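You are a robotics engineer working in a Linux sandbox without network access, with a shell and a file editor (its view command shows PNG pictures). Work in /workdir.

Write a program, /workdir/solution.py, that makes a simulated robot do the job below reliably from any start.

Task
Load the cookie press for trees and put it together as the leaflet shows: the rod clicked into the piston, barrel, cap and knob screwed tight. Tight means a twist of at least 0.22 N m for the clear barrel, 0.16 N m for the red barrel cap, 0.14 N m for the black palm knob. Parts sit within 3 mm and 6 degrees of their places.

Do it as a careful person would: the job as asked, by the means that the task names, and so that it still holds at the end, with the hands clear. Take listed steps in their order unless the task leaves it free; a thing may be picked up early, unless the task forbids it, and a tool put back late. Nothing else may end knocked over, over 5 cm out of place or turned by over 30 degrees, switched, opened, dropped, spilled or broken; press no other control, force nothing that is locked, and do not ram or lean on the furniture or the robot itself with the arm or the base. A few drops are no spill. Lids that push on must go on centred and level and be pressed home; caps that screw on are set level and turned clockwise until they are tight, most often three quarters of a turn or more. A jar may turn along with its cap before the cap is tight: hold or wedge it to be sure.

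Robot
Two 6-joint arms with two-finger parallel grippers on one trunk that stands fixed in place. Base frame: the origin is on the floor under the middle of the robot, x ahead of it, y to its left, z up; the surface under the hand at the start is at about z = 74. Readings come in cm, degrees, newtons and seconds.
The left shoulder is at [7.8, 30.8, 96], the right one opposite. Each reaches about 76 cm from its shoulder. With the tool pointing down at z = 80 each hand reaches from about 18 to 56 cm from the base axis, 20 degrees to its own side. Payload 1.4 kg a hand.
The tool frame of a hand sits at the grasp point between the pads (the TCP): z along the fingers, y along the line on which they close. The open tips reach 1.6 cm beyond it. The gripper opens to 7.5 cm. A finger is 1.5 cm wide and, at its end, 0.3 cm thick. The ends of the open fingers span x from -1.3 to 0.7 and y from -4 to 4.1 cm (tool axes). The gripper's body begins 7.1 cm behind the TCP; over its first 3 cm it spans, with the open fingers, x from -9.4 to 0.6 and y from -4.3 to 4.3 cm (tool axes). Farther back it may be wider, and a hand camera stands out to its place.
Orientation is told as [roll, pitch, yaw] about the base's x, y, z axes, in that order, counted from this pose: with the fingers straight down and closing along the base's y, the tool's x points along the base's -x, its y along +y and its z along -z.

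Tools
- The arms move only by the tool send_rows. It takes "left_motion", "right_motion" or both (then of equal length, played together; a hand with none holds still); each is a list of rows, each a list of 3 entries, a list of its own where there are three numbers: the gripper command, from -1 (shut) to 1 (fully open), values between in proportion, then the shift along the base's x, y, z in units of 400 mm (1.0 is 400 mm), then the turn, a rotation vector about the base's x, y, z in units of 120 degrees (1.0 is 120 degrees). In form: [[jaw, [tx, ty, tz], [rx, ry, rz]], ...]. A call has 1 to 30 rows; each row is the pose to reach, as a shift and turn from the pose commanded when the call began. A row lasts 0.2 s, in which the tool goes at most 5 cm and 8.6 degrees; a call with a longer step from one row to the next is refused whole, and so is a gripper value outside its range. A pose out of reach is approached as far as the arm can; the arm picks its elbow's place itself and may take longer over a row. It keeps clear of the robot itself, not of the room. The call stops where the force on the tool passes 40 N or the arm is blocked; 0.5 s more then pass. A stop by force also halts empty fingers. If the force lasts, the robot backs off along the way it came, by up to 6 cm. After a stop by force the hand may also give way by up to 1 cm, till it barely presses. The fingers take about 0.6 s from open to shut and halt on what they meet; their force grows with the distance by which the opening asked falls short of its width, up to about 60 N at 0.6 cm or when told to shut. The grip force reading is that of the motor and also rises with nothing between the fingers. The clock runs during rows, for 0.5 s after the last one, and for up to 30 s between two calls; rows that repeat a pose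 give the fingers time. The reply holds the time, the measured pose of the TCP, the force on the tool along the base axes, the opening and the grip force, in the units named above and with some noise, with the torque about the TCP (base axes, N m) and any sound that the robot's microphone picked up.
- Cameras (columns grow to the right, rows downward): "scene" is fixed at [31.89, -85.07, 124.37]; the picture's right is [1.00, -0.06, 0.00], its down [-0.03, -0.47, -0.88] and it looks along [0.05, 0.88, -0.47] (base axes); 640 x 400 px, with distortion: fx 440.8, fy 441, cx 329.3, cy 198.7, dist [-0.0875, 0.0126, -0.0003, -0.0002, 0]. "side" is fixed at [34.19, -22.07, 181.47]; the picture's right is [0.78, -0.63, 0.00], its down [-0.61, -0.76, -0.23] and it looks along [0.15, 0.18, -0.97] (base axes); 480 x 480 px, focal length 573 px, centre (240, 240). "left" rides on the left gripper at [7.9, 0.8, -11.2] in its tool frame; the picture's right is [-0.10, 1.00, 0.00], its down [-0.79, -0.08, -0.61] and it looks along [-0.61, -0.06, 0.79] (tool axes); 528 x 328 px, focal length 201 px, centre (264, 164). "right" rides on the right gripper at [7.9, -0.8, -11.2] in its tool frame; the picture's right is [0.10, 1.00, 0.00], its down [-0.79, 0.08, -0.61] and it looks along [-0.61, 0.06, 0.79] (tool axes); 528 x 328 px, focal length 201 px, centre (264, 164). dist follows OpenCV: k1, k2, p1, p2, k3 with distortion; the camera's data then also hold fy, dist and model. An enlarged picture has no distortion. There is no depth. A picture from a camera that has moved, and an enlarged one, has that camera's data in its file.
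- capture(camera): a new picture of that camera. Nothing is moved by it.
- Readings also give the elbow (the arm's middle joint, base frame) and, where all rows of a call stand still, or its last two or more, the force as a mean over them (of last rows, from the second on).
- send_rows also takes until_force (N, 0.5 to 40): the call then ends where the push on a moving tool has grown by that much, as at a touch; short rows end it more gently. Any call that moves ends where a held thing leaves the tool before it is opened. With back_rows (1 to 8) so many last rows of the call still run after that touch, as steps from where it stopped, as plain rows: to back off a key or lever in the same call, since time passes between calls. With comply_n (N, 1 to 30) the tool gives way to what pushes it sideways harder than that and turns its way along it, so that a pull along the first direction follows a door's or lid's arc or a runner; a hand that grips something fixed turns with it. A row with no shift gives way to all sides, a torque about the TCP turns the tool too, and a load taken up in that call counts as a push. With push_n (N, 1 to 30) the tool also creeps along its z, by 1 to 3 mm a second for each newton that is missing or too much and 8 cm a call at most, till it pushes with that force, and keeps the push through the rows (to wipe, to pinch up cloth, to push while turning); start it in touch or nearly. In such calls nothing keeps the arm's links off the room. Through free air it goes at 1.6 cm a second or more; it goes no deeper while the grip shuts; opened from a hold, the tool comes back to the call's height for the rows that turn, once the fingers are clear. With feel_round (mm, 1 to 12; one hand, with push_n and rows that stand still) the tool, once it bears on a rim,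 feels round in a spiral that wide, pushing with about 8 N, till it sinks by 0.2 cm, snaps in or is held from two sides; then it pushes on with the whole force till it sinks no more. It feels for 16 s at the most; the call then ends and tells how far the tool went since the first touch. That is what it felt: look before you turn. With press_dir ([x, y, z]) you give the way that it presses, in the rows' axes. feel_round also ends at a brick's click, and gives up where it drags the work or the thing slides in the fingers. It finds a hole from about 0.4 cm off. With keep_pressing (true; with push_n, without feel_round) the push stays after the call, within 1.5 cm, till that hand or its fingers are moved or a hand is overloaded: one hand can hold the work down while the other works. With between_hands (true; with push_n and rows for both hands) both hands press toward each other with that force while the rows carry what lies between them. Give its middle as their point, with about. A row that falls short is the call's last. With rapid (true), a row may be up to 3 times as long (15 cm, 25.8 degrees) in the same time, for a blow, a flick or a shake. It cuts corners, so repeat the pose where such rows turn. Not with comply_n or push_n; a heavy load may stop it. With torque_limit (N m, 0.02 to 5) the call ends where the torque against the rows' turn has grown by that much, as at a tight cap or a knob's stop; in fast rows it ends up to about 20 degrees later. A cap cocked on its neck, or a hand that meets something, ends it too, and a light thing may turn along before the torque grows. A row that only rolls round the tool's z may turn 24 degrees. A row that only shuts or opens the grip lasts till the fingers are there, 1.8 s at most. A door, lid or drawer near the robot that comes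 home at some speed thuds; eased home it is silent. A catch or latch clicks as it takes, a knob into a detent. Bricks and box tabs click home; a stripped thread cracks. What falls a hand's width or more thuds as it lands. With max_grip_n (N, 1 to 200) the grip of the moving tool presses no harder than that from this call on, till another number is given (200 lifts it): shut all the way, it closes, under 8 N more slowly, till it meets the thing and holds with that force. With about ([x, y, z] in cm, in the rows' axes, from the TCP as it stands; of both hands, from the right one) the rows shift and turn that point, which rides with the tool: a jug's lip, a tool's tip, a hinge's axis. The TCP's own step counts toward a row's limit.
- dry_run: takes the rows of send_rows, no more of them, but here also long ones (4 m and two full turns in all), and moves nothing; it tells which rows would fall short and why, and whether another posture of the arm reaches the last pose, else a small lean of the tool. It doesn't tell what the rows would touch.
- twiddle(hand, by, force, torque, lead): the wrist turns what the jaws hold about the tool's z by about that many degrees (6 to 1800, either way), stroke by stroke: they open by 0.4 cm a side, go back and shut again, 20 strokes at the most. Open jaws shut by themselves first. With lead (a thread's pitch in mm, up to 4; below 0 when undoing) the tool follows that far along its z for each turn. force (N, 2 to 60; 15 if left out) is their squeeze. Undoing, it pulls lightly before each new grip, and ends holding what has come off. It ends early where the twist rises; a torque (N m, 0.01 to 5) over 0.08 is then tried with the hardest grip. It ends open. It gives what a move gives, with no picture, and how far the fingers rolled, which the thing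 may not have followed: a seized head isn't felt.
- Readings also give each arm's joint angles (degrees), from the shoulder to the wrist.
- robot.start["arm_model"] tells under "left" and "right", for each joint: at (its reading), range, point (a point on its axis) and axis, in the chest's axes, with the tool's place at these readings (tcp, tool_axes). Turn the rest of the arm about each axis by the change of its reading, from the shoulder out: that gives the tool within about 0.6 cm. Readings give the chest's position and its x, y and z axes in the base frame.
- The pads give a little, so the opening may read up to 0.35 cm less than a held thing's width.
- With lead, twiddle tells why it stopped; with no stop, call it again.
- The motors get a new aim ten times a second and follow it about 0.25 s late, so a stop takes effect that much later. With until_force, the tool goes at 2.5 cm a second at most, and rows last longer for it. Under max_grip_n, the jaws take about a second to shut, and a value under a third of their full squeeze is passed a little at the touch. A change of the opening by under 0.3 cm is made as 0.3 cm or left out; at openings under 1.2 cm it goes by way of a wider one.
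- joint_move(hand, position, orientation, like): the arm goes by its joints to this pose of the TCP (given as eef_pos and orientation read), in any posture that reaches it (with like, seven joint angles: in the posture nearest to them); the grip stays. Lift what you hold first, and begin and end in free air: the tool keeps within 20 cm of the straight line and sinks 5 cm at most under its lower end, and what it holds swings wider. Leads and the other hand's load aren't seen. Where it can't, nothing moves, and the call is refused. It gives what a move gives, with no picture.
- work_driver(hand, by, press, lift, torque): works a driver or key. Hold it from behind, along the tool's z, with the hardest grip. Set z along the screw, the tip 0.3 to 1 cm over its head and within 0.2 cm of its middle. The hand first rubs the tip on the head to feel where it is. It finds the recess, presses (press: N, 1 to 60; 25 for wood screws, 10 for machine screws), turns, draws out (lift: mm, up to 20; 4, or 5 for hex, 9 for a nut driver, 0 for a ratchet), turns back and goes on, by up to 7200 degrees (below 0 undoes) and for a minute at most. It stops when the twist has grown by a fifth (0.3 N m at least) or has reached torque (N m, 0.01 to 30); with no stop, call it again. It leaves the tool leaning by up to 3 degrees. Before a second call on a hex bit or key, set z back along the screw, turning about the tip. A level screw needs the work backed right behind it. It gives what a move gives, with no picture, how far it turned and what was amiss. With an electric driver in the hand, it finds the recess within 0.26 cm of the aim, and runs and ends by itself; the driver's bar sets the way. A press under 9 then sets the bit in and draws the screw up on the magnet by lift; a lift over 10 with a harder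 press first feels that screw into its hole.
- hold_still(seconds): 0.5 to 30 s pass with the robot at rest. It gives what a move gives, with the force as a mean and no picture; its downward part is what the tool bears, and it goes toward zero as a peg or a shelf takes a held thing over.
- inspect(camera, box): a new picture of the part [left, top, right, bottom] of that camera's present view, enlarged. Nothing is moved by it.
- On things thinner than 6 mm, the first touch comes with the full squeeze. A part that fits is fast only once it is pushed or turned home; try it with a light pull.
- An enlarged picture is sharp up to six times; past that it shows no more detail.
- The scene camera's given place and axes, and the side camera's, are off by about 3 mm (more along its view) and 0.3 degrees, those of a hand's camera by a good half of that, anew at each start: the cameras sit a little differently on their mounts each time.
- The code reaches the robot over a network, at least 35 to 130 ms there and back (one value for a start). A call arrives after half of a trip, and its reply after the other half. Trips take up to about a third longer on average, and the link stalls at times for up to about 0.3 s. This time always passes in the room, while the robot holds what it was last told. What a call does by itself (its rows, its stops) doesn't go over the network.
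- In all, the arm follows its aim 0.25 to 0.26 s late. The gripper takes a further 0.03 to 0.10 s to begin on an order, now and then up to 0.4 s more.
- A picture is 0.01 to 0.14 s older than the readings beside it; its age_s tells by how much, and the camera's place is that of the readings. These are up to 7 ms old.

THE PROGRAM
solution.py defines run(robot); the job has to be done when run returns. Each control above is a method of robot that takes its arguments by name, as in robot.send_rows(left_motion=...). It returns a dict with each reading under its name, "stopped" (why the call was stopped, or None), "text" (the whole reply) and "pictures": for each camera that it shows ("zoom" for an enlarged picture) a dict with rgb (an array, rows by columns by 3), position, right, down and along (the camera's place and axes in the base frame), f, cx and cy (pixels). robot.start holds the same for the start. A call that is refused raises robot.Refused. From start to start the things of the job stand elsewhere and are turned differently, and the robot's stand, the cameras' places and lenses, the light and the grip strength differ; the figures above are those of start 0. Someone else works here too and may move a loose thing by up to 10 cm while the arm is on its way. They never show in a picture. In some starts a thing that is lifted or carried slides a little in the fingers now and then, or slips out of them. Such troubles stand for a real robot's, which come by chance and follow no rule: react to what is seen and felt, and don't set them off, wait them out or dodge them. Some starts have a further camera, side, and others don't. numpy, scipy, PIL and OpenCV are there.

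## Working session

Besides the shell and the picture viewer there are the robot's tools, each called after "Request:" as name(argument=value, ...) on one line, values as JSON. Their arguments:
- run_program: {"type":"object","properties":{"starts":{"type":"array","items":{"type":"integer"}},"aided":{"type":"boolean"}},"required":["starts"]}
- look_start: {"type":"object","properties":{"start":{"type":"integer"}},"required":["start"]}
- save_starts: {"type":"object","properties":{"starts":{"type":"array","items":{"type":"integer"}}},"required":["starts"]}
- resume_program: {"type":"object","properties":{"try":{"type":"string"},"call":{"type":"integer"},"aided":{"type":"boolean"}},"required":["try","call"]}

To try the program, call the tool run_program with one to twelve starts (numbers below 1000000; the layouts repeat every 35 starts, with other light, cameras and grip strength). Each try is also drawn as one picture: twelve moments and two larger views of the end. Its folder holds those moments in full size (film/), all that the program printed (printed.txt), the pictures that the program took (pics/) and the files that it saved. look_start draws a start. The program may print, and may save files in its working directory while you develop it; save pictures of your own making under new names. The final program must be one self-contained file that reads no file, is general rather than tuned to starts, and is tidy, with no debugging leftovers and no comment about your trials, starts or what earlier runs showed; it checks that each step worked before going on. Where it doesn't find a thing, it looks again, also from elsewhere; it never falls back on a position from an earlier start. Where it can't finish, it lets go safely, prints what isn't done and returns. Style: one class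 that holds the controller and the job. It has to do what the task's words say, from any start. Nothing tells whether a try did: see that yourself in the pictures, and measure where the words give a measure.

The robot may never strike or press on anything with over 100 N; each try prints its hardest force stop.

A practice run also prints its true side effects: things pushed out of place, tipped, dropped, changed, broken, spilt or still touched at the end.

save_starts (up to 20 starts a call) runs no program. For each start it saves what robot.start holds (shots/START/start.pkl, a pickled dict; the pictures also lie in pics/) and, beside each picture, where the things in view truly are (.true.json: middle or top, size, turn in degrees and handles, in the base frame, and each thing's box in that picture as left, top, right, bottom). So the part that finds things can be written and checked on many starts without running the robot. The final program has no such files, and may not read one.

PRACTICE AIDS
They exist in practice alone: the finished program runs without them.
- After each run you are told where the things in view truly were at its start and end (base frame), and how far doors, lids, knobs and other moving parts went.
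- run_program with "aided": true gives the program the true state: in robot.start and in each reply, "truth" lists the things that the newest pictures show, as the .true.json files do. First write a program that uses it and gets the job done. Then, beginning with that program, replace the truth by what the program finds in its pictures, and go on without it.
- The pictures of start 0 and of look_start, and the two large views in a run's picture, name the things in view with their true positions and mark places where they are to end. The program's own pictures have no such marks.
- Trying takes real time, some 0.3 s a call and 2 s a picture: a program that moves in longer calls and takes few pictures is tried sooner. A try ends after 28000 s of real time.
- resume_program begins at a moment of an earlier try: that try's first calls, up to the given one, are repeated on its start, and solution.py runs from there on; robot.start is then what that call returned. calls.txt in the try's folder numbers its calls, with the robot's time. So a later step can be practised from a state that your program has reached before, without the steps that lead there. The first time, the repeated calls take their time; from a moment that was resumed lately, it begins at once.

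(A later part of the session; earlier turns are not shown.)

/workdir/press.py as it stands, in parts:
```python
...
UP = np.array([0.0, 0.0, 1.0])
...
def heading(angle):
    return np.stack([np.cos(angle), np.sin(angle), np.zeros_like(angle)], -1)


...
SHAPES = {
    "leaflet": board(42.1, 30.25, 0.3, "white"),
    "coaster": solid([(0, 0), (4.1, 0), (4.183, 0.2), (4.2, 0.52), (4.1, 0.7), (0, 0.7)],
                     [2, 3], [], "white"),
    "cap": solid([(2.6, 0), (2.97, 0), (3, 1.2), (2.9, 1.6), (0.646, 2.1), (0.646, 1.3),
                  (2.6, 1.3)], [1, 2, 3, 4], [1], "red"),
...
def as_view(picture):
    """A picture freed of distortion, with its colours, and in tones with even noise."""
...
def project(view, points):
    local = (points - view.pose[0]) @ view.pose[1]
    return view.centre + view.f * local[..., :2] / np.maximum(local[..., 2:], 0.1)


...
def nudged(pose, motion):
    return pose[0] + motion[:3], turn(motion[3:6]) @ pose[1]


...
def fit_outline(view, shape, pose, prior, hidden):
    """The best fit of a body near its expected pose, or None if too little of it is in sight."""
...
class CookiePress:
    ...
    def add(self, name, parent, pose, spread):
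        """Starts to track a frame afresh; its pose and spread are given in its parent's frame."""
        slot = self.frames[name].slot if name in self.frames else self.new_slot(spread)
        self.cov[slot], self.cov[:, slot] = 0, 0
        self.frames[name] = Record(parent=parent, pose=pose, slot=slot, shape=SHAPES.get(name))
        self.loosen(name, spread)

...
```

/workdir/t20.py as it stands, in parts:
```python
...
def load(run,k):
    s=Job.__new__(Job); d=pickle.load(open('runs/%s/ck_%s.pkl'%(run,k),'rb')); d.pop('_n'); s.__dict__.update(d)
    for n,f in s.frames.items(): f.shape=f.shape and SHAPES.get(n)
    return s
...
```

```bash
cd /workdir; sed -n 134,245p src/p1_head.py; cat > b2.py <<'E'
import re,glob,pickle,json,numpy as np
D=[]
for run in sorted(glob.glob('runs/0[234]*_start*')):
    try: L=open(run+'/log.txt').read(); calls=[l.split() for l in open(run+'/calls.txt')]
    except Exception: continue
    ins=[int(c[0]) for c in calls if c[-1]=='inspect']; z=sorted(glob.glob(run+'/pics/*_zoom.json'),key=lambda f:int(f.split('/')[-1].split('_')[0]))
    if len(z)!=len(ins): continue
    M=dict(zip(ins,z)); first=True
    for m in re.finditer(r'@(\d+) scene barrel sup.*barrel c\[(.*?)\] tilt (\S+) true \[(.*?)\] tilt (\d+)',L):
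        n=int(m[1]); est=np.array(m[2].split(),float); tr=np.array(m[4].split(','),float)
        if n in M and 81.5<tr[2]<86 and min(int(m[5]),180-int(m[5]))<6 and n<330: D.append((run,n,M[n],est,tr))
pickle.dump(D,open('barrels.pkl','wb')); print(len(D),len({d[0] for d in D}))
seen={}
for d in D: seen.setdefault(d[0],[]).append('%.1f:%+.2f'%(d[4][2],d[3][2]-d[4][2]))
for k,v in seen.items(): print(k[5:],*v[:4],end=' | ')
E
python b2.py
```

```text
# ---------------------------------------------------------------- the things on the table

def solid(profile, rims, sides, tint):
    """A body of revolution. The profile lists (radius, height) round its cross section; rims
    are the corners that show as circles, sides the segments that show as outlines."""
    profile = np.array(profile, float)
    radius, height = profile.max(0)
    cells = np.zeros((int(height / 0.02) + 3, int(radius / 0.02) + 3), np.uint8)
    cv2.fillPoly(cells, [np.round(profile / 0.02 + [0, 1]).astype(np.int32)], 1)
    if tint == "clear":
        cells[55:-55] = 0  # only the threads at its ends hide what is behind them
    return Record(flat=False, profile=profile, rims=rims, sides=sides, tint=tint, radius=radius,
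                  height=height, half=np.array([radius, height / 2]),
                  girth=2 * np.pi * profile[rims, 0].sum() + 2 * height,
                  cells=cv2.erode(cells, np.ones((5, 5), np.uint8)) > 0)


def board(length, width, height, tint):
    x, y = length / 2, width / 2
    return Record(flat=True, tint=tint, height=height, half=np.array([x, y, height / 2]),
                  girth=2 * (length + width), block=slab((0, -x, x, -y, y), (height, -x, x, -y, y)),
                  corners=np.array([(x, y, height), (-x, y, height), (-x, -y, height), (x, -y, height)]))


DISC = [(0, 0), (2.45, 0), (2.535, 0.11), (2.53, 0.3), (0, 0.3)]
SHAPES = {
    "leaflet": board(42.1, 30.25, 0.3, "white"),
    "coaster": solid([(0, 0), (4.1, 0), (4.183, 0.2), (4.2, 0.52), (4.1, 0.7), (0, 0.7)],
                     [2, 3], [], "white"),
    "cap": solid([(2.6, 0), (2.97, 0), (3, 1.2), (2.9, 1.6), (0.646, 2.1), (0.646, 1.3),
                  (2.6, 1.3)], [1, 2, 3, 4], [1], "red"),
    "disc": solid(DISC, [2, 3], [], "green"),
    "star": solid(DISC, [2, 3], [], "yellow"),
    "heart": solid(DISC, [2, 3], [], "pink"),
    "rack": board(25, 6, 0.6, "wood"),
    "dough": solid([(0, 0), (1.85, 0), (2.1, 0.25), (2.1, 7.35), (1.85, 7.6), (0, 7.6)],
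                   [1, 2, 3, 4], [2], "tan"),
    "holder": solid([(0, 0), (2.4, 0), (2.4, 3), (0.7, 3), (0.7, 0.6), (0, 0.6)],
                    [1, 2], [1], "wood"),
    "piston": solid([(0, 0), (2.15, 0), (2.23, 0.14), (2.23, 0.74), (2.15, 0.8), (1, 0.8),
                     (1, 2.2), (0.75, 2.2), (0.622, 2.08), (0.622, 0.8), (0, 0.8)],
                    [2, 3, 6, 8], [2, 5], "white"),
    "collar": solid([(0.635, 0), (1.105, 0), (1.105, 2.4), (0.75, 2.4), (0.635, 2.3)],
                    [1, 2, 4], [1], "orange"),
    "knob": solid([(0, 0), (1.174, 0), (1.993, 1.32), (2.062, 1.98), (1.797, 2.617), (0, 2.9)],
                  [1, 2, 4], [1, 2, 3], "black"),
    "ring": solid([(2.126, 0), (2.9, 0), (2.9, 1.2), (2.97, 1.2), (2.97, 2.6), (2.7, 2.6),
                   (2.6, 2.45), (2.6, 1.2), (2.126, 1.2)], [4, 5, 8], [], "steel"),
    "barrel": solid([(2.35, 0), (2.57, 0), (2.57, 10), (2.35, 10)], [1, 2], [1], "clear"),
    "rod": solid([(0, 0), (0.6, 0), (0.6, 9.85), (0.395, 9.85), (0.395, 10.9), (0.3, 11), (0, 11)],
                 [1, 2, 4], [1, 3], "steel"),
}


def middle(shape, pose):
    return pose[0] + pose[1][:, 2] * shape.height / 2


def upended(shape, pose):
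    """The same body in the same place, with its foot and its top changed over."""
    return pose[0] + pose[1][:, 2] * shape.height, pose[1] * [1, -1, -1]


def within(shape, points):
    """Which points, given in the frame of a body of revolution, lie inside it."""
    row = np.clip((points[..., 2] / 0.02 + 1.5).astype(int), 0, shape.cells.shape[0] - 1)
    column = (np.hypot(points[..., 0], points[..., 1]) / 0.02 + 0.5).astype(int)
    return shape.cells[row, np.minimum(column, shape.cells.shape[1] - 1)]


def blocked(shape, points, eye):
    """Which points the thing hides from the eye, all in the thing's frame."""
    if shape.flat:
        return pierced(shape.block, points + 0.3 * unit(eye - points), eye)
    rays, reach = unit(eye - points), np.linalg.norm(shape.half)
    centre = shape.height / 2 * UP - points
    nearest = dot(centre, rays)
    near = np.flatnonzero((dot(centre, centre) - nearest ** 2 < reach ** 2) & (nearest > -reach))
    depth = nearest[near, None] + np.arange(-reach, reach, 0.1)
    inside = within(shape, points[near, None] + depth[..., None] * rays[near, None])
    hidden = np.zeros(len(points), bool)
    hidden[near] = (inside & (depth > 0.1)).any(1)
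    return hidden


def stretch(start, end, step):
    """Points along a straight edge and their tangents."""
    count = max(1, int(np.linalg.norm(end - start) / step))
    shares = (np.arange(count)[:, None] + 0.5) / count
    return start + shares * (end - start), np.tile(unit(end - start), (count, 1))


def outline(shape, eye, step):
    """Points on the edges that the thing shows to the eye and their tangents, in its frame."""
    if shape.flat:
        edges = [stretch(a, b, step) for a, b in zip(shape.corners, np.roll(shape.corners, 1, 0))]
        return [np.vstack(part) for part in zip(*edges)]
    edges = []
    for radius, height in shape.profile[shape.rims]:
        a = np.linspace(0, 2 * np.pi, max(12, int(2 * np.pi * radius / step)), endpoint=False)
        edges.append((radius * heading(a) + height * UP, heading(a + np.pi / 2)))
    for k in shape.sides:
        (r0, z0), (r1, z1) = shape.profile[k:k + 2]
        cosine = (r0 + (r1 - r0) * (eye[2] - z0) / (z1 - z0)) / max(np.hypot(*eye[:2]), 1e-6)
        for sign in (1, -1) if abs(cosine) < 1 else ():
            out = heading(np.arctan2(eye[1], eye[0]) + sign * np.arccos(cosine))
            edges.append(stretch(r0 * out + z0 * UP, r1 * out + z1 * UP, step))
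    points, tangents = (np.vstack(part) for part in zip(*edges))
    seen = ~blocked(shape, points, eye) | (shape.tint == "clear")
    return points[seen], tangents[seen]


175 38
029_start14 84.5:-0.02 82.5:+0.02 82.2:-0.02 81.6:-0.05 | 030_start14 84.8:+0.03 82.4:-0.02 82.1:+0.02 | 030_start16 84.4:+0.00 82.4:+0.04 82.1:+0.03 | 030_start2 84.3:+0.17 82.5:-0.02 82.2:+0.00 84.6:+0.17 | 030_start3 83.8:-0.01 82.6:-0.02 82.2:-0.04 84.0:+0.08 | 030_start7 83.7:+0.14 82.4:+0.11 82.1:+0.09 | 030_start8 84.8:+0.15 82.3:+0.02 82.3:+0.02 | 030_start9 84.1:+0.07 82.5:+0.18 82.0:+0.16 | 032_start13 84.5:+0.23 82.3:+0.15 81.9:+0.21 | 032_start16 84.1:+0.07 82.4:+0.05 82.1:-0.04 84.2:+0.05 | 032_start21 84.6:+0.03 82.4:+0.03 82.1:+0.03 84.6:-0.02 | 032_start29 83.9:+0.01 82.4:+0.04 82.2:+0.02 | 032_start3 83.6:+0.11 82.4:+0.08 81.9:+0.07 84.6:+0.15 | 032_start7 84.4:+0.34 82.3:+0.01 82.0:+0.02 | 032_start9 84.6:+0.10 82.4:+0.07 82.4:+0.07 | 035_start15 84.6:-0.06 82.6:+0.00 82.1:+0.02 84.5:+0.06 | 035_start17 84.8:+0.09 82.4:+0.00 82.0:+0.01 | 035_start19 84.3:-0.06 82.4:+0.06 82.3:+0.03 | 035_start20 84.2:+0.16 82.4:+0.17 81.8:+0.09 84.0:+0.10 | 035_start24 84.3:+0.07 82.4:+0.09 82.0:+0.06 84.4:+0.01 | 035_start29 84.4:-0.05 82.6:-0.02 82.2:-0.07 | 035_start7 84.0:+0.09 82.4:+0.04 82.1:+0.07 | 044_start12 84.4:+0.02 82.4:+0.06 82.2:+0.00 84.2:+0.07 | 044_start22 84.6:-0.04 82.6:-0.08 82.2:-0.11 | 044_start24 84.3:+0.08 82.2:+0.10 82.0:+0.05 84.3:+0.02 | 044_start27 84.9:+0.00 82.5:+0.04 82.2:-0.03 84.7:-0.01 | 044_start28 84.7:+0.07 82.3:+0.04 82.1:+0.09 | 044_start30 84.7:-0.01 82.4:+0.00 82.4:+0.02 84.1:+0.08 | 044_start33 84.0:+0.24 82.1:+0.32 81.8:+0.00 84.3:+0.05 | 044_start34 84.9:-0.01 82.3:+0.00 82.3:+0.00 84.2:-0.04 | 049_start0 84.5:-0.08 82.6:-0.02 82.1:+0.01 | 049_start22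 84.4:+0.32 82.2:+0.40 81.6:+0.44 82.3:+0.54 | 049_start27 84.6:-0.01 82.6:+0.04 82.1:+0.02 84.6:+0.00 | 049_start3 83.7:+0.10 82.6:+0.03 82.1:+0.07 | 049_start42 84.4:+0.08 82.5:+0.00 82.1:+0.02 | 049_start45 84.3:+0.29 82.1:+0.04 82.2:+0.00 84.5:+0.03 | 049_start46 83.5:+0.63 81.8:+0.70 81.6:+0.66 81.7:+0.54 | 049_start47 84.5:-0.05 82.5:+0.03 82.0:-0.04 84.1:+0.04 | 
```

```bash
cd /workdir; cat > b3.py <<'E'
from dev import *
import json
from PIL import Image
D=pickle.load(open('barrels.pkl','rb')); S=SHAPES['barrel']; out=[]
for run,n,f,est,tr in D:
    pic=json.load(open(f)); pic['rgb']=np.array(Image.open(f[:-4]+'png').convert('RGB')); v=as_view(pic)
    pose=(tr-5*UP,np.eye(3))
    # fix the camera's own error with the ring picture next to it is not possible here: fit freely
    fit=fit_outline(v,S,pose,np.diag(np.square([.6,.6,.02,.03,.03,.001])),lambda p:np.zeros(len(p),bool))
    if fit is None: continue
    pose=nudged(pose,fit.motion); v.colours=None
    out.append((run,n,v,pose,tr,fit.support))
pickle.dump(out,open('barrels2.pkl','wb')); print(len(out))
E
python b3.py; cat > b4.py <<'E'
from dev import *
D=pickle.load(open('barrels2.pkl','rb'))
def lines(view,pose,heights):
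    p,R=pose; eye=(view.pose[0]-p)@R; a=np.arctan2(eye[1],eye[0])+np.r_[np.linspace(-1,1,25),np.pi+np.linspace(-1,1,25)]
    pts=(2.5*heading(a)+heights[:,None,None]*UP)@R.T+p
    px=project(view,pts).astype(np.float32)
    return cv2.remap(view.tone,px,None,cv2.INTER_LINEAR,borderMode=cv2.BORDER_CONSTANT)
ims=[]; seen=set()
for run,n,v,pose,tr,sup in D:
    if run in seen: continue
    seen.add(run)
    h=np.arange(11.5,-1.5,-.03); t=lines(v,pose,h); im=np.clip((t/16)**2-8,0,255).astype(np.uint8)
    im=np.ascontiguousarray(im); 
    for z in (0,10): im[np.argmin(abs(h-z)),22:28]=(255,0,0)
    ims.append(im)
cv2.imwrite('/tmp/m.png',cv2.resize(np.hstack(ims)[...,::-1],None,fx=1,fy=1.6))
E
python b4.py
```

```text
175
```

View /tmp/m.png

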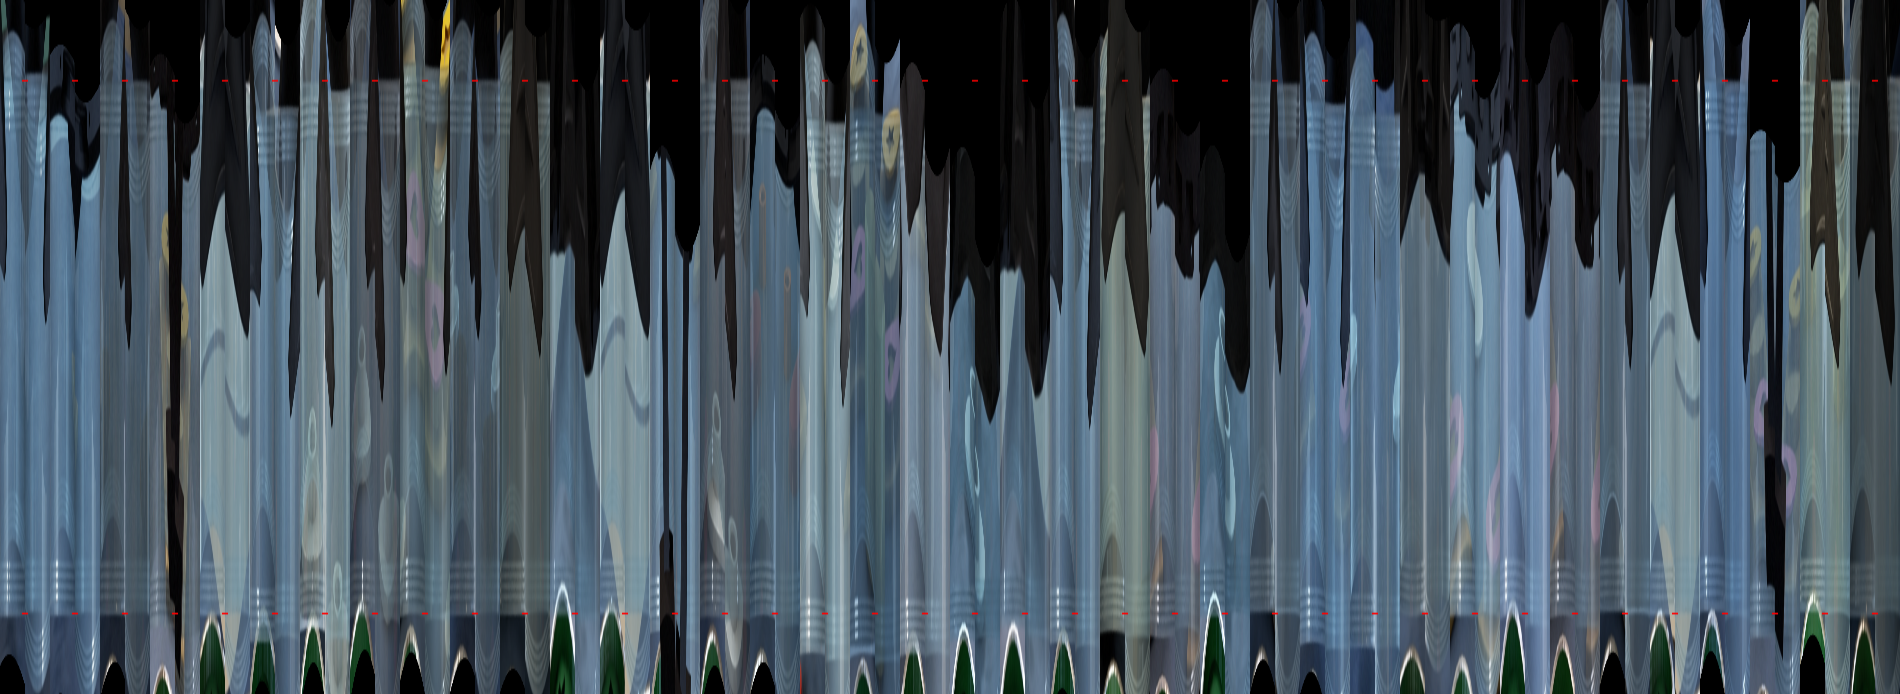

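```bash
cd /workdir && ls src && wc -l src/*.py && grep -n "mind_slide\|spy" src/*.py
```

```text
p1_head.py
p2_fit.py
p3_space.py
p4_core.py
p5a_route.py
p5b_find.py
p6_grasp.py
p7_job.py
   366 src/p1_head.py
   315 src/p2_fit.py
   189 src/p3_space.py
   326 src/p4_core.py
    96 src/p5a_route.py
   176 src/p5b_find.py
   287 src/p6_grasp.py
   501 src/p7_job.py
  2256 total
src/p6_grasp.py:59:                return SHAPES[name].height > 3 * SHAPES[name].radius and self.mind_slide(hand)
src/p6_grasp.py:62:    def mind_slide(self, hand):
src/p6_grasp.py:72:        self.spy(name, slides, supports, views)
```

```bash
cd /workdir && cat src/p6_grasp.py
```

```text
    # ---- taking and setting down

    def merits(self, hand, pose, grip, opening, rise, ignore):
        """How well the hand can come down by the rise to each spin of a grip on a part."""
        p, R = spun(pose, grip, SPINS)
        raised = grounding(p, R, opening)
        stages = [joint_readings(self.arms[hand], p + np.outer(raised, UP) + share * rise * way_out(R), R)
                  for share in (0, 0.4, 1)]
        leeway = np.min([self.leeway(hand, *stage) for stage in stages], 0)
        merit, usable = np.full(len(SPINS), -np.inf), np.flatnonzero(leeway > 3)
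        if len(usable):
            spheres, ignore = hand_spheres(opening), [other_hand(hand), *ignore]
            gap = np.min([self.clearance(hand, angles[usable], spheres, ignore) for angles, _ in stages], 0)
            merit[usable] = (np.where(gap > 0.1, 2 * np.sqrt(np.clip(gap, 0, 2.5)), -np.inf)
                             + np.minimum(leeway[usable], 20) / 10
                             - abs(stages[0][0][usable, 4:]).sum(1) / 3)
        return merit - 4 * raised + self.variety * self.random.standard_normal(len(SPINS))

    def stance(self, hand, pose, hold, opening, rise, ignore):
        """The merit of the best way to have a part at this pose with this hold, and the tool's
        pose in the part's frame for it."""
        merit = self.merits(hand, pose, invert(hold), opening, rise, ignore)
        return merit.max(), turned(invert(hold), np.zeros(3), turn(SPINS[merit.argmax()] * UP))

    def choose(self, name, pose, choices, goals, width=None):
        """The best hand and hold to take a part from this pose to one of the goals, or None.
        A goal is a pose, the rise above it that is needed, and the parts to be ignored there."""
        width, plans = width or FITS[name].width, []
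        ends = [pose, upended(SHAPES[name], pose)][:1 + FITS[name].two_way]
        if name == "barrel":
            ends = [end for end in ends if end[1][:, 2] @ self.barrel_top > -0.3]
        near = self.stack(name) + ["holder"] * (name == "rod")
        opening = min(width + 2, FULL_OPENING)
        for hand, arm in self.arms.items():
            for rank, hold in enumerate(choices if arm.held in (None, name) else ()):
                takes = [self.stance(hand, end, hold, opening, 5, near) + (end,) for end in ends]
                merit, grip, end = max(takes, key=lambda take: take[0])
                for goal in goals if merit > -np.inf else ():
                    there = self.stance(hand, goal[0], hold, width + 1, goal[1], [name] + goal[2])[0]
                    plans.append(Record(merit=merit + there - 0.3 * rank, hand=hand, grip=grip,
                                        pose=end, width=width, opening=opening, near=near, goal=goal))
        return best(plans)

    def check(self, camera, *names, needed=False):
        """Makes sure that a loose part or a stack is still about where it was, and measures it.
        Unless that is needed, it may be out of sight."""
        seen = self.verify([camera, "scene"], names)
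        if seen is False or needed and not seen:
            self.lose(self.root(names[0]))
            raise Trouble(f"the {names[0]} is not where it was")

    def check_load(self, hand):
        """Measures how the held part sits in the fingers, in which it may have slid."""
        name = self.arms[hand].held
        for doubt in (0.04, 0.5):
            self.loosen(name, [doubt, 0.02, doubt, 0.005, doubt / 3, 0.005])
            if any([self.look(hand, part) for part in self.stack(name)]):
                return SHAPES[name].height > 3 * SHAPES[name].radius and self.mind_slide(hand)
        raise Trouble(f"the {name} is not seen in the {hand} hand")

    def mind_slide(self, hand):
        """A long part that has slid along its axis still fits its old outline, only less well."""
        name = self.arms[hand].held
        frame, slides = self.frames[name], np.arange(-1.6, 1.7, 0.2)
        views, (p, R) = [self.close_up(camera, name, 1.6) for camera in (hand, "scene")], frame.pose
        supports = []
        for slide in slides:
            frame.pose = p + slide * R[:, 2], R
            fits = [self.fit(view, name) for view in views if view]
            supports.append([fit.support if fit else 0 for fit in fits])
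        self.spy(name, slides, supports, views)
        slide = slides[np.argmax(np.sum(supports, 1) + 0.05 * (abs(slides) < 0.1) - 0.02 * abs(slides))]
        frame.pose = p + slide * R[:, 2], R
        if abs(slide) > 0.1:
            self.loosen(name, [0.15, 0.02, 0.15, 0.005, 0.03, 0.005])
            for view in filter(None, views):
                self.measure(view, name)

    def clasp(self, hand, width, squeeze):
        """Shuts the fingers on something that should be so wide."""
        arm = self.arms[hand]
        self.set_jaw(hand, 0, squeeze)
        if abs(arm.opening - width) > 0.45:
            raise Trouble(f"the {hand} hand shut to {arm.opening} cm instead of {width}")
        arm.width = arm.opening

    def take(self, name, plan):
        """Picks a part up as planned, looking at it anew on the way down."""
        hand, frame = plan.hand, self.frames[name]
        frame.pose = plan.pose

        def above(rise):
            pose = compose(self.pose(name), plan.grip)
            return shifted(pose, rise * way_out(pose[1]) + grounding(*pose, plan.opening) * UP)

        self.park(other_hand(hand))
        self.set_jaw(hand, plan.opening)
        self.travel(hand, above(5))
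        self.scan(hand)
        if self.frames[name] is not frame or not frame.shape:
            raise Trouble(f"the {name} has been moved")
        self.check(hand, name, needed=True)
        self.look("scene", name)
        if name == "rod" and name in self.fallen and self.pose(name)[1][2, 2] < 0.8 and self.mind_stub():
            return
        if self.clearance(hand, self.line(hand, above(5), above(0)), self.carried(hand), plan.near).min() < -0.3:
            raise Trouble(f"something is in the way to the {name}")
        self.glide(hand, above(1.2))
        self.check(hand, name)
        self.glide(hand, above(0), 0.6)
        self.settle(hand, above(0), 0.15, 1.5 if name in ("disc", "piston", "cap") else 0.5)
        if grounding(*above(-0.1), plan.opening) > 0.09:
            self.push(hand, 3)
        self.clasp(hand, plan.width, FITS[name].squeeze)
        self.relax(hand)
        self.lift(hand, name, 5)

    def lift(self, hand, name, rise):
        """Lifts a part or a stack that the fingers have shut on."""
        self.attach(name, hand)
        self.arms[hand].held = name
        self.loosen(name, [0.1, 0.15, 0.1, 2 * DEG, 2 * DEG, 2 * DEG])
        self.shift(hand, rise * UP)
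        self.check_load(hand)

    def let_go(self, hand, margin=1.2):
        """Opens the fingers by the margin; what they held stays where it is."""
        arm = self.arms[hand]
        self.relax(hand)
        if arm.held:
            self.attach(arm.held, None)
            self.loosen(arm.held, [0.15, 0.15, 0.1, DEG, DEG, DEG])
            arm.held = None
        self.set_jaw(hand, arm.opening + margin)

    def holding(self, hand, point, axis=UP):
        """The tool's pose that puts the held part's foot at the point, with its axis as given."""
        p, R = self.pose(self.arms[hand].held)
        return shifted(turned(self.pose(hand), p, swing(R[:, 2], axis)), point - p)

    def bring(self, hand, goal, rise, ignore):
        """Carries the held part to so high above the goal."""
        arm = self.arms[hand]
        merit, grip = self.stance(hand, goal, self.frames[arm.held].pose, arm.width + 1, rise, ignore)
        if merit == -np.inf:
            raise Trouble(f"the {hand} hand can't bring the {arm.held} to its place")
        self.travel(hand, shifted(compose(goal, grip), rise * UP))
        self.check_load(hand)

    def lower(self, hand, goal):
        """Lowers the held part onto the table at the goal, and lets it go."""
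        arm, name, axis = self.arms[hand], self.arms[hand].held, goal[1][:, 2]
        self.glide(hand, self.holding(hand, goal[0] + 0.8 * UP, axis))
        self.check_load(hand)
        for _ in range(6):
            self.glide(hand, self.holding(hand, goal[0] - 0.25 * UP, axis), 0.4)
            if arm.force[2] > 1.5:
                break
        self.let_go(hand, 2)
        self.add(name, None, (np.r_[self.pose(name)[0][:2], goal[0][2]], goal[1]),
                 [0.3, 0.3, 0.03, 0.004, 0.004, 0.06 * (abs(axis[2]) < 0.5)])

    def set_down(self, hand, goal):
        """Carries the held part to a goal on the table and leaves it there."""
        name = self.arms[hand].held
        self.bring(hand, shifted(goal, 0.5 * UP), 3, [])
        self.lower(hand, goal)
        if name == "barrel" and self.barrel_top.any():
            self.barrel_top = goal[1][:, 2]
        self.retreat(hand)
        self.check(hand, *self.stack(name))

    def layovers(self, name):
        """Poses in which a part can rest on the free table."""
        shape, poses = SHAPES[name], []
        for spot in self.free_spots(name, 8):
            poses += [(spot, np.eye(3))] * (name != "rod")
            for axis in heading(np.arange(0, 360, 45) * DEG) if name in ("barrel", "rod") else ():
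                poses.append((spot + shape.radius * UP - axis * shape.height / 2, along(axis)))
        return [pose for pose in poses
                if self.gap_at(body_spheres(shape, pose)[:, :3], self.stack(name)).min() > 1.5]

    def onward(self, name, pose, goal):
        """The merit of the best way on from a layover to the goal."""
        top, self.barrel_top = self.barrel_top, pose[1][:, 2] * self.barrel_top.any()
        plan = self.choose(name, pose, FITS[name].good, [goal])
        self.barrel_top = top
        return plan.merit if plan else -np.inf

    def serves(self, hand, goal):
        """Whether the part sits in the fingers in a way in which it can be brought to the goal."""
        arm = self.arms[hand]
        shape, hold = SHAPES[arm.held], self.frames[arm.held].pose
        return (any(np.linalg.norm(middle(shape, hold) - middle(shape, good)) < 1.5
                    and angle_between(hold[1][:, 2], good[1][:, 2]) < 20 * DEG
                    for good in FITS[arm.held].good)
                and self.stance(hand, goal[0], hold, arm.width + 1, *goal[1:])[0] > -np.inf)

    def put_aside(self, hand, goal):
        """Sets the held part down where it can be taken with a better hold or by the other hand."""
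        arm, plans = self.arms[hand], []
        for pose in self.layovers(arm.held):
            merit = self.stance(hand, shifted(pose, 0.5 * UP), self.frames[arm.held].pose, arm.width + 2, 3, [])[0]
            if merit > -np.inf:
                plans.append(Record(merit=merit + max(self.onward(arm.held, pose, goal), -20), pose=pose))
        if not plans:
            raise Trouble(f"the {hand} hand can't set the {arm.held} down")
        self.set_down(hand, best(plans).pose)

    def rollings(self, name):
        """Ways to lay the shut fingers over a lying part, by some overlap, and roll it towards their arm."""
        shape, pose = SHAPES[name], self.pose(name)
        for hand, overlap, end in product(HANDS, (1, 2, 3, 4), (pose, upended(shape, pose))):
            hold = np.array([shape.radius + 0.7, -shape.height / 2, TIP - overlap]), turn([-90 * DEG, 0, 0])
            p, R = spun(end, invert(hold), SPINS)
            merit = self.merits(hand, end, invert(hold), 0, 3, [name])
            merit[(R[:, 2, 0] > -0.75) | (R[:, 2, 2] > -0.25)] = -np.inf
            k = merit.argmax()
            back = -unit(R[k, :, 2] * [1, 1, 0] + 1e-9)
            rolled = body_spheres(shape, shifted(pose, (overlap + 1.5) * back))[:, :3]
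            if self.gap_at(rolled, [name]).min() > 0.5 and np.linalg.norm(p[k] - self.arms[hand].foot) > 50:
                yield Record(merit=merit[k] + overlap, hand=hand, grip=compose(invert(pose), (p[k], R[k])),
                             stroke=(2 * overlap + 2.5) * back - overlap * R[k, 2, 2] * UP,
                             roll=(overlap + 1.3) * back)

    def roll_closer(self, name):
        """Rolls a thick part that lies out of reach a little way in."""
        plan = SHAPES[name].radius > 2 and abs(self.pose(name)[1][2, 2]) < 0.5 and best(self.rollings(name))
        if not plan:
            self.lose(name)
            raise Trouble(f"no hand can take the {name}")
        hand, arm = plan.hand, self.arms[plan.hand]
        self.park(other_hand(hand))
        self.set_jaw(hand, 0, 8)
        self.travel(hand, shifted(compose(self.pose(name), plan.grip), 3 * UP))
        self.check(hand, name, needed=True)
        start = compose(self.pose(name), plan.grip)
        self.settle(hand, start, 0.3)
        path = pressing(arm, self.line(hand, start, shifted(start, plan.stroke)), -4 * UP)
        self.follow(hand, np.vstack([arm.aim, path]), 0.5)
        self.relax(hand)
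        self.shift(hand, 4 * UP)
        self.add(name, None, shifted(self.pose(name), plan.roll), [1, 1, 0.03, 0.05, 0.05, 0.1])
        self.check(hand, name)

    def turn_over(self, name):
        """Takes a part that lies upside down with the hand leaning one way, leans the hand the other
        way and lets the part topple onto its foot. Where there is no room, it is moved first."""
        shape = SHAPES[name]
        band = shape.profile[shape.profile[:, 0] > shape.radius - 0.09].mean(0)
        leaning = [along(axis) for axis in unit(heading(SPINS[::4]) + 0.62 * UP)]
        for tilts, turns, height in (((130, 137, 145), leaning, 7.5), ((130, 137, 145), leaning, 9),
                                     ((180, 165, 150, 195), [TOOL_DOWN], shape.height + 1)):
            goals = [((spot + height * UP - band[1] * R[:, 2], R), 0, [])
                     for spot in self.free_spots(name, 2) for R in turns]
            plan = self.choose(name, self.pose(name), holds(band[1], 0.6, *tilts), goals, 2 * band[0])
            if plan:
                self.take(name, plan)
                self.bring(plan.hand, *plan.goal)
                self.let_go(plan.hand, 2.5)
                self.lose(name)
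                return self.park(plan.hand)
        self.lose(name)
        raise Trouble(f"no hand can turn the {name} over")

    def fetch(self, name, goal):
        """Gets a part into a hand that can take it to the goal, if need be by way of the table."""
        for _ in range(7):
            hand = self.root(name)
            if hand in HANDS and self.serves(hand, goal):
                return hand
            if hand in HANDS:
                self.put_aside(hand, goal)
                continue
            self.find(name)
            if self.pose(name)[1][2, 2] < -0.5 and name in self.fallen and not FITS[name].two_way:
                self.turn_over(name)
                continue
            plan = self.choose(name, self.pose(name), FITS[name].good, [goal]) or self.choose(
                name, self.pose(name), FITS[name].spare,
                [(pose, 3, []) for pose in self.layovers(name) if self.onward(name, pose, goal) > -np.inf])
            if plan:
                self.take(name, plan)
            else:
                self.roll_closer(name)
        raise Trouble(f"the {name} can't be got into a hand")
```

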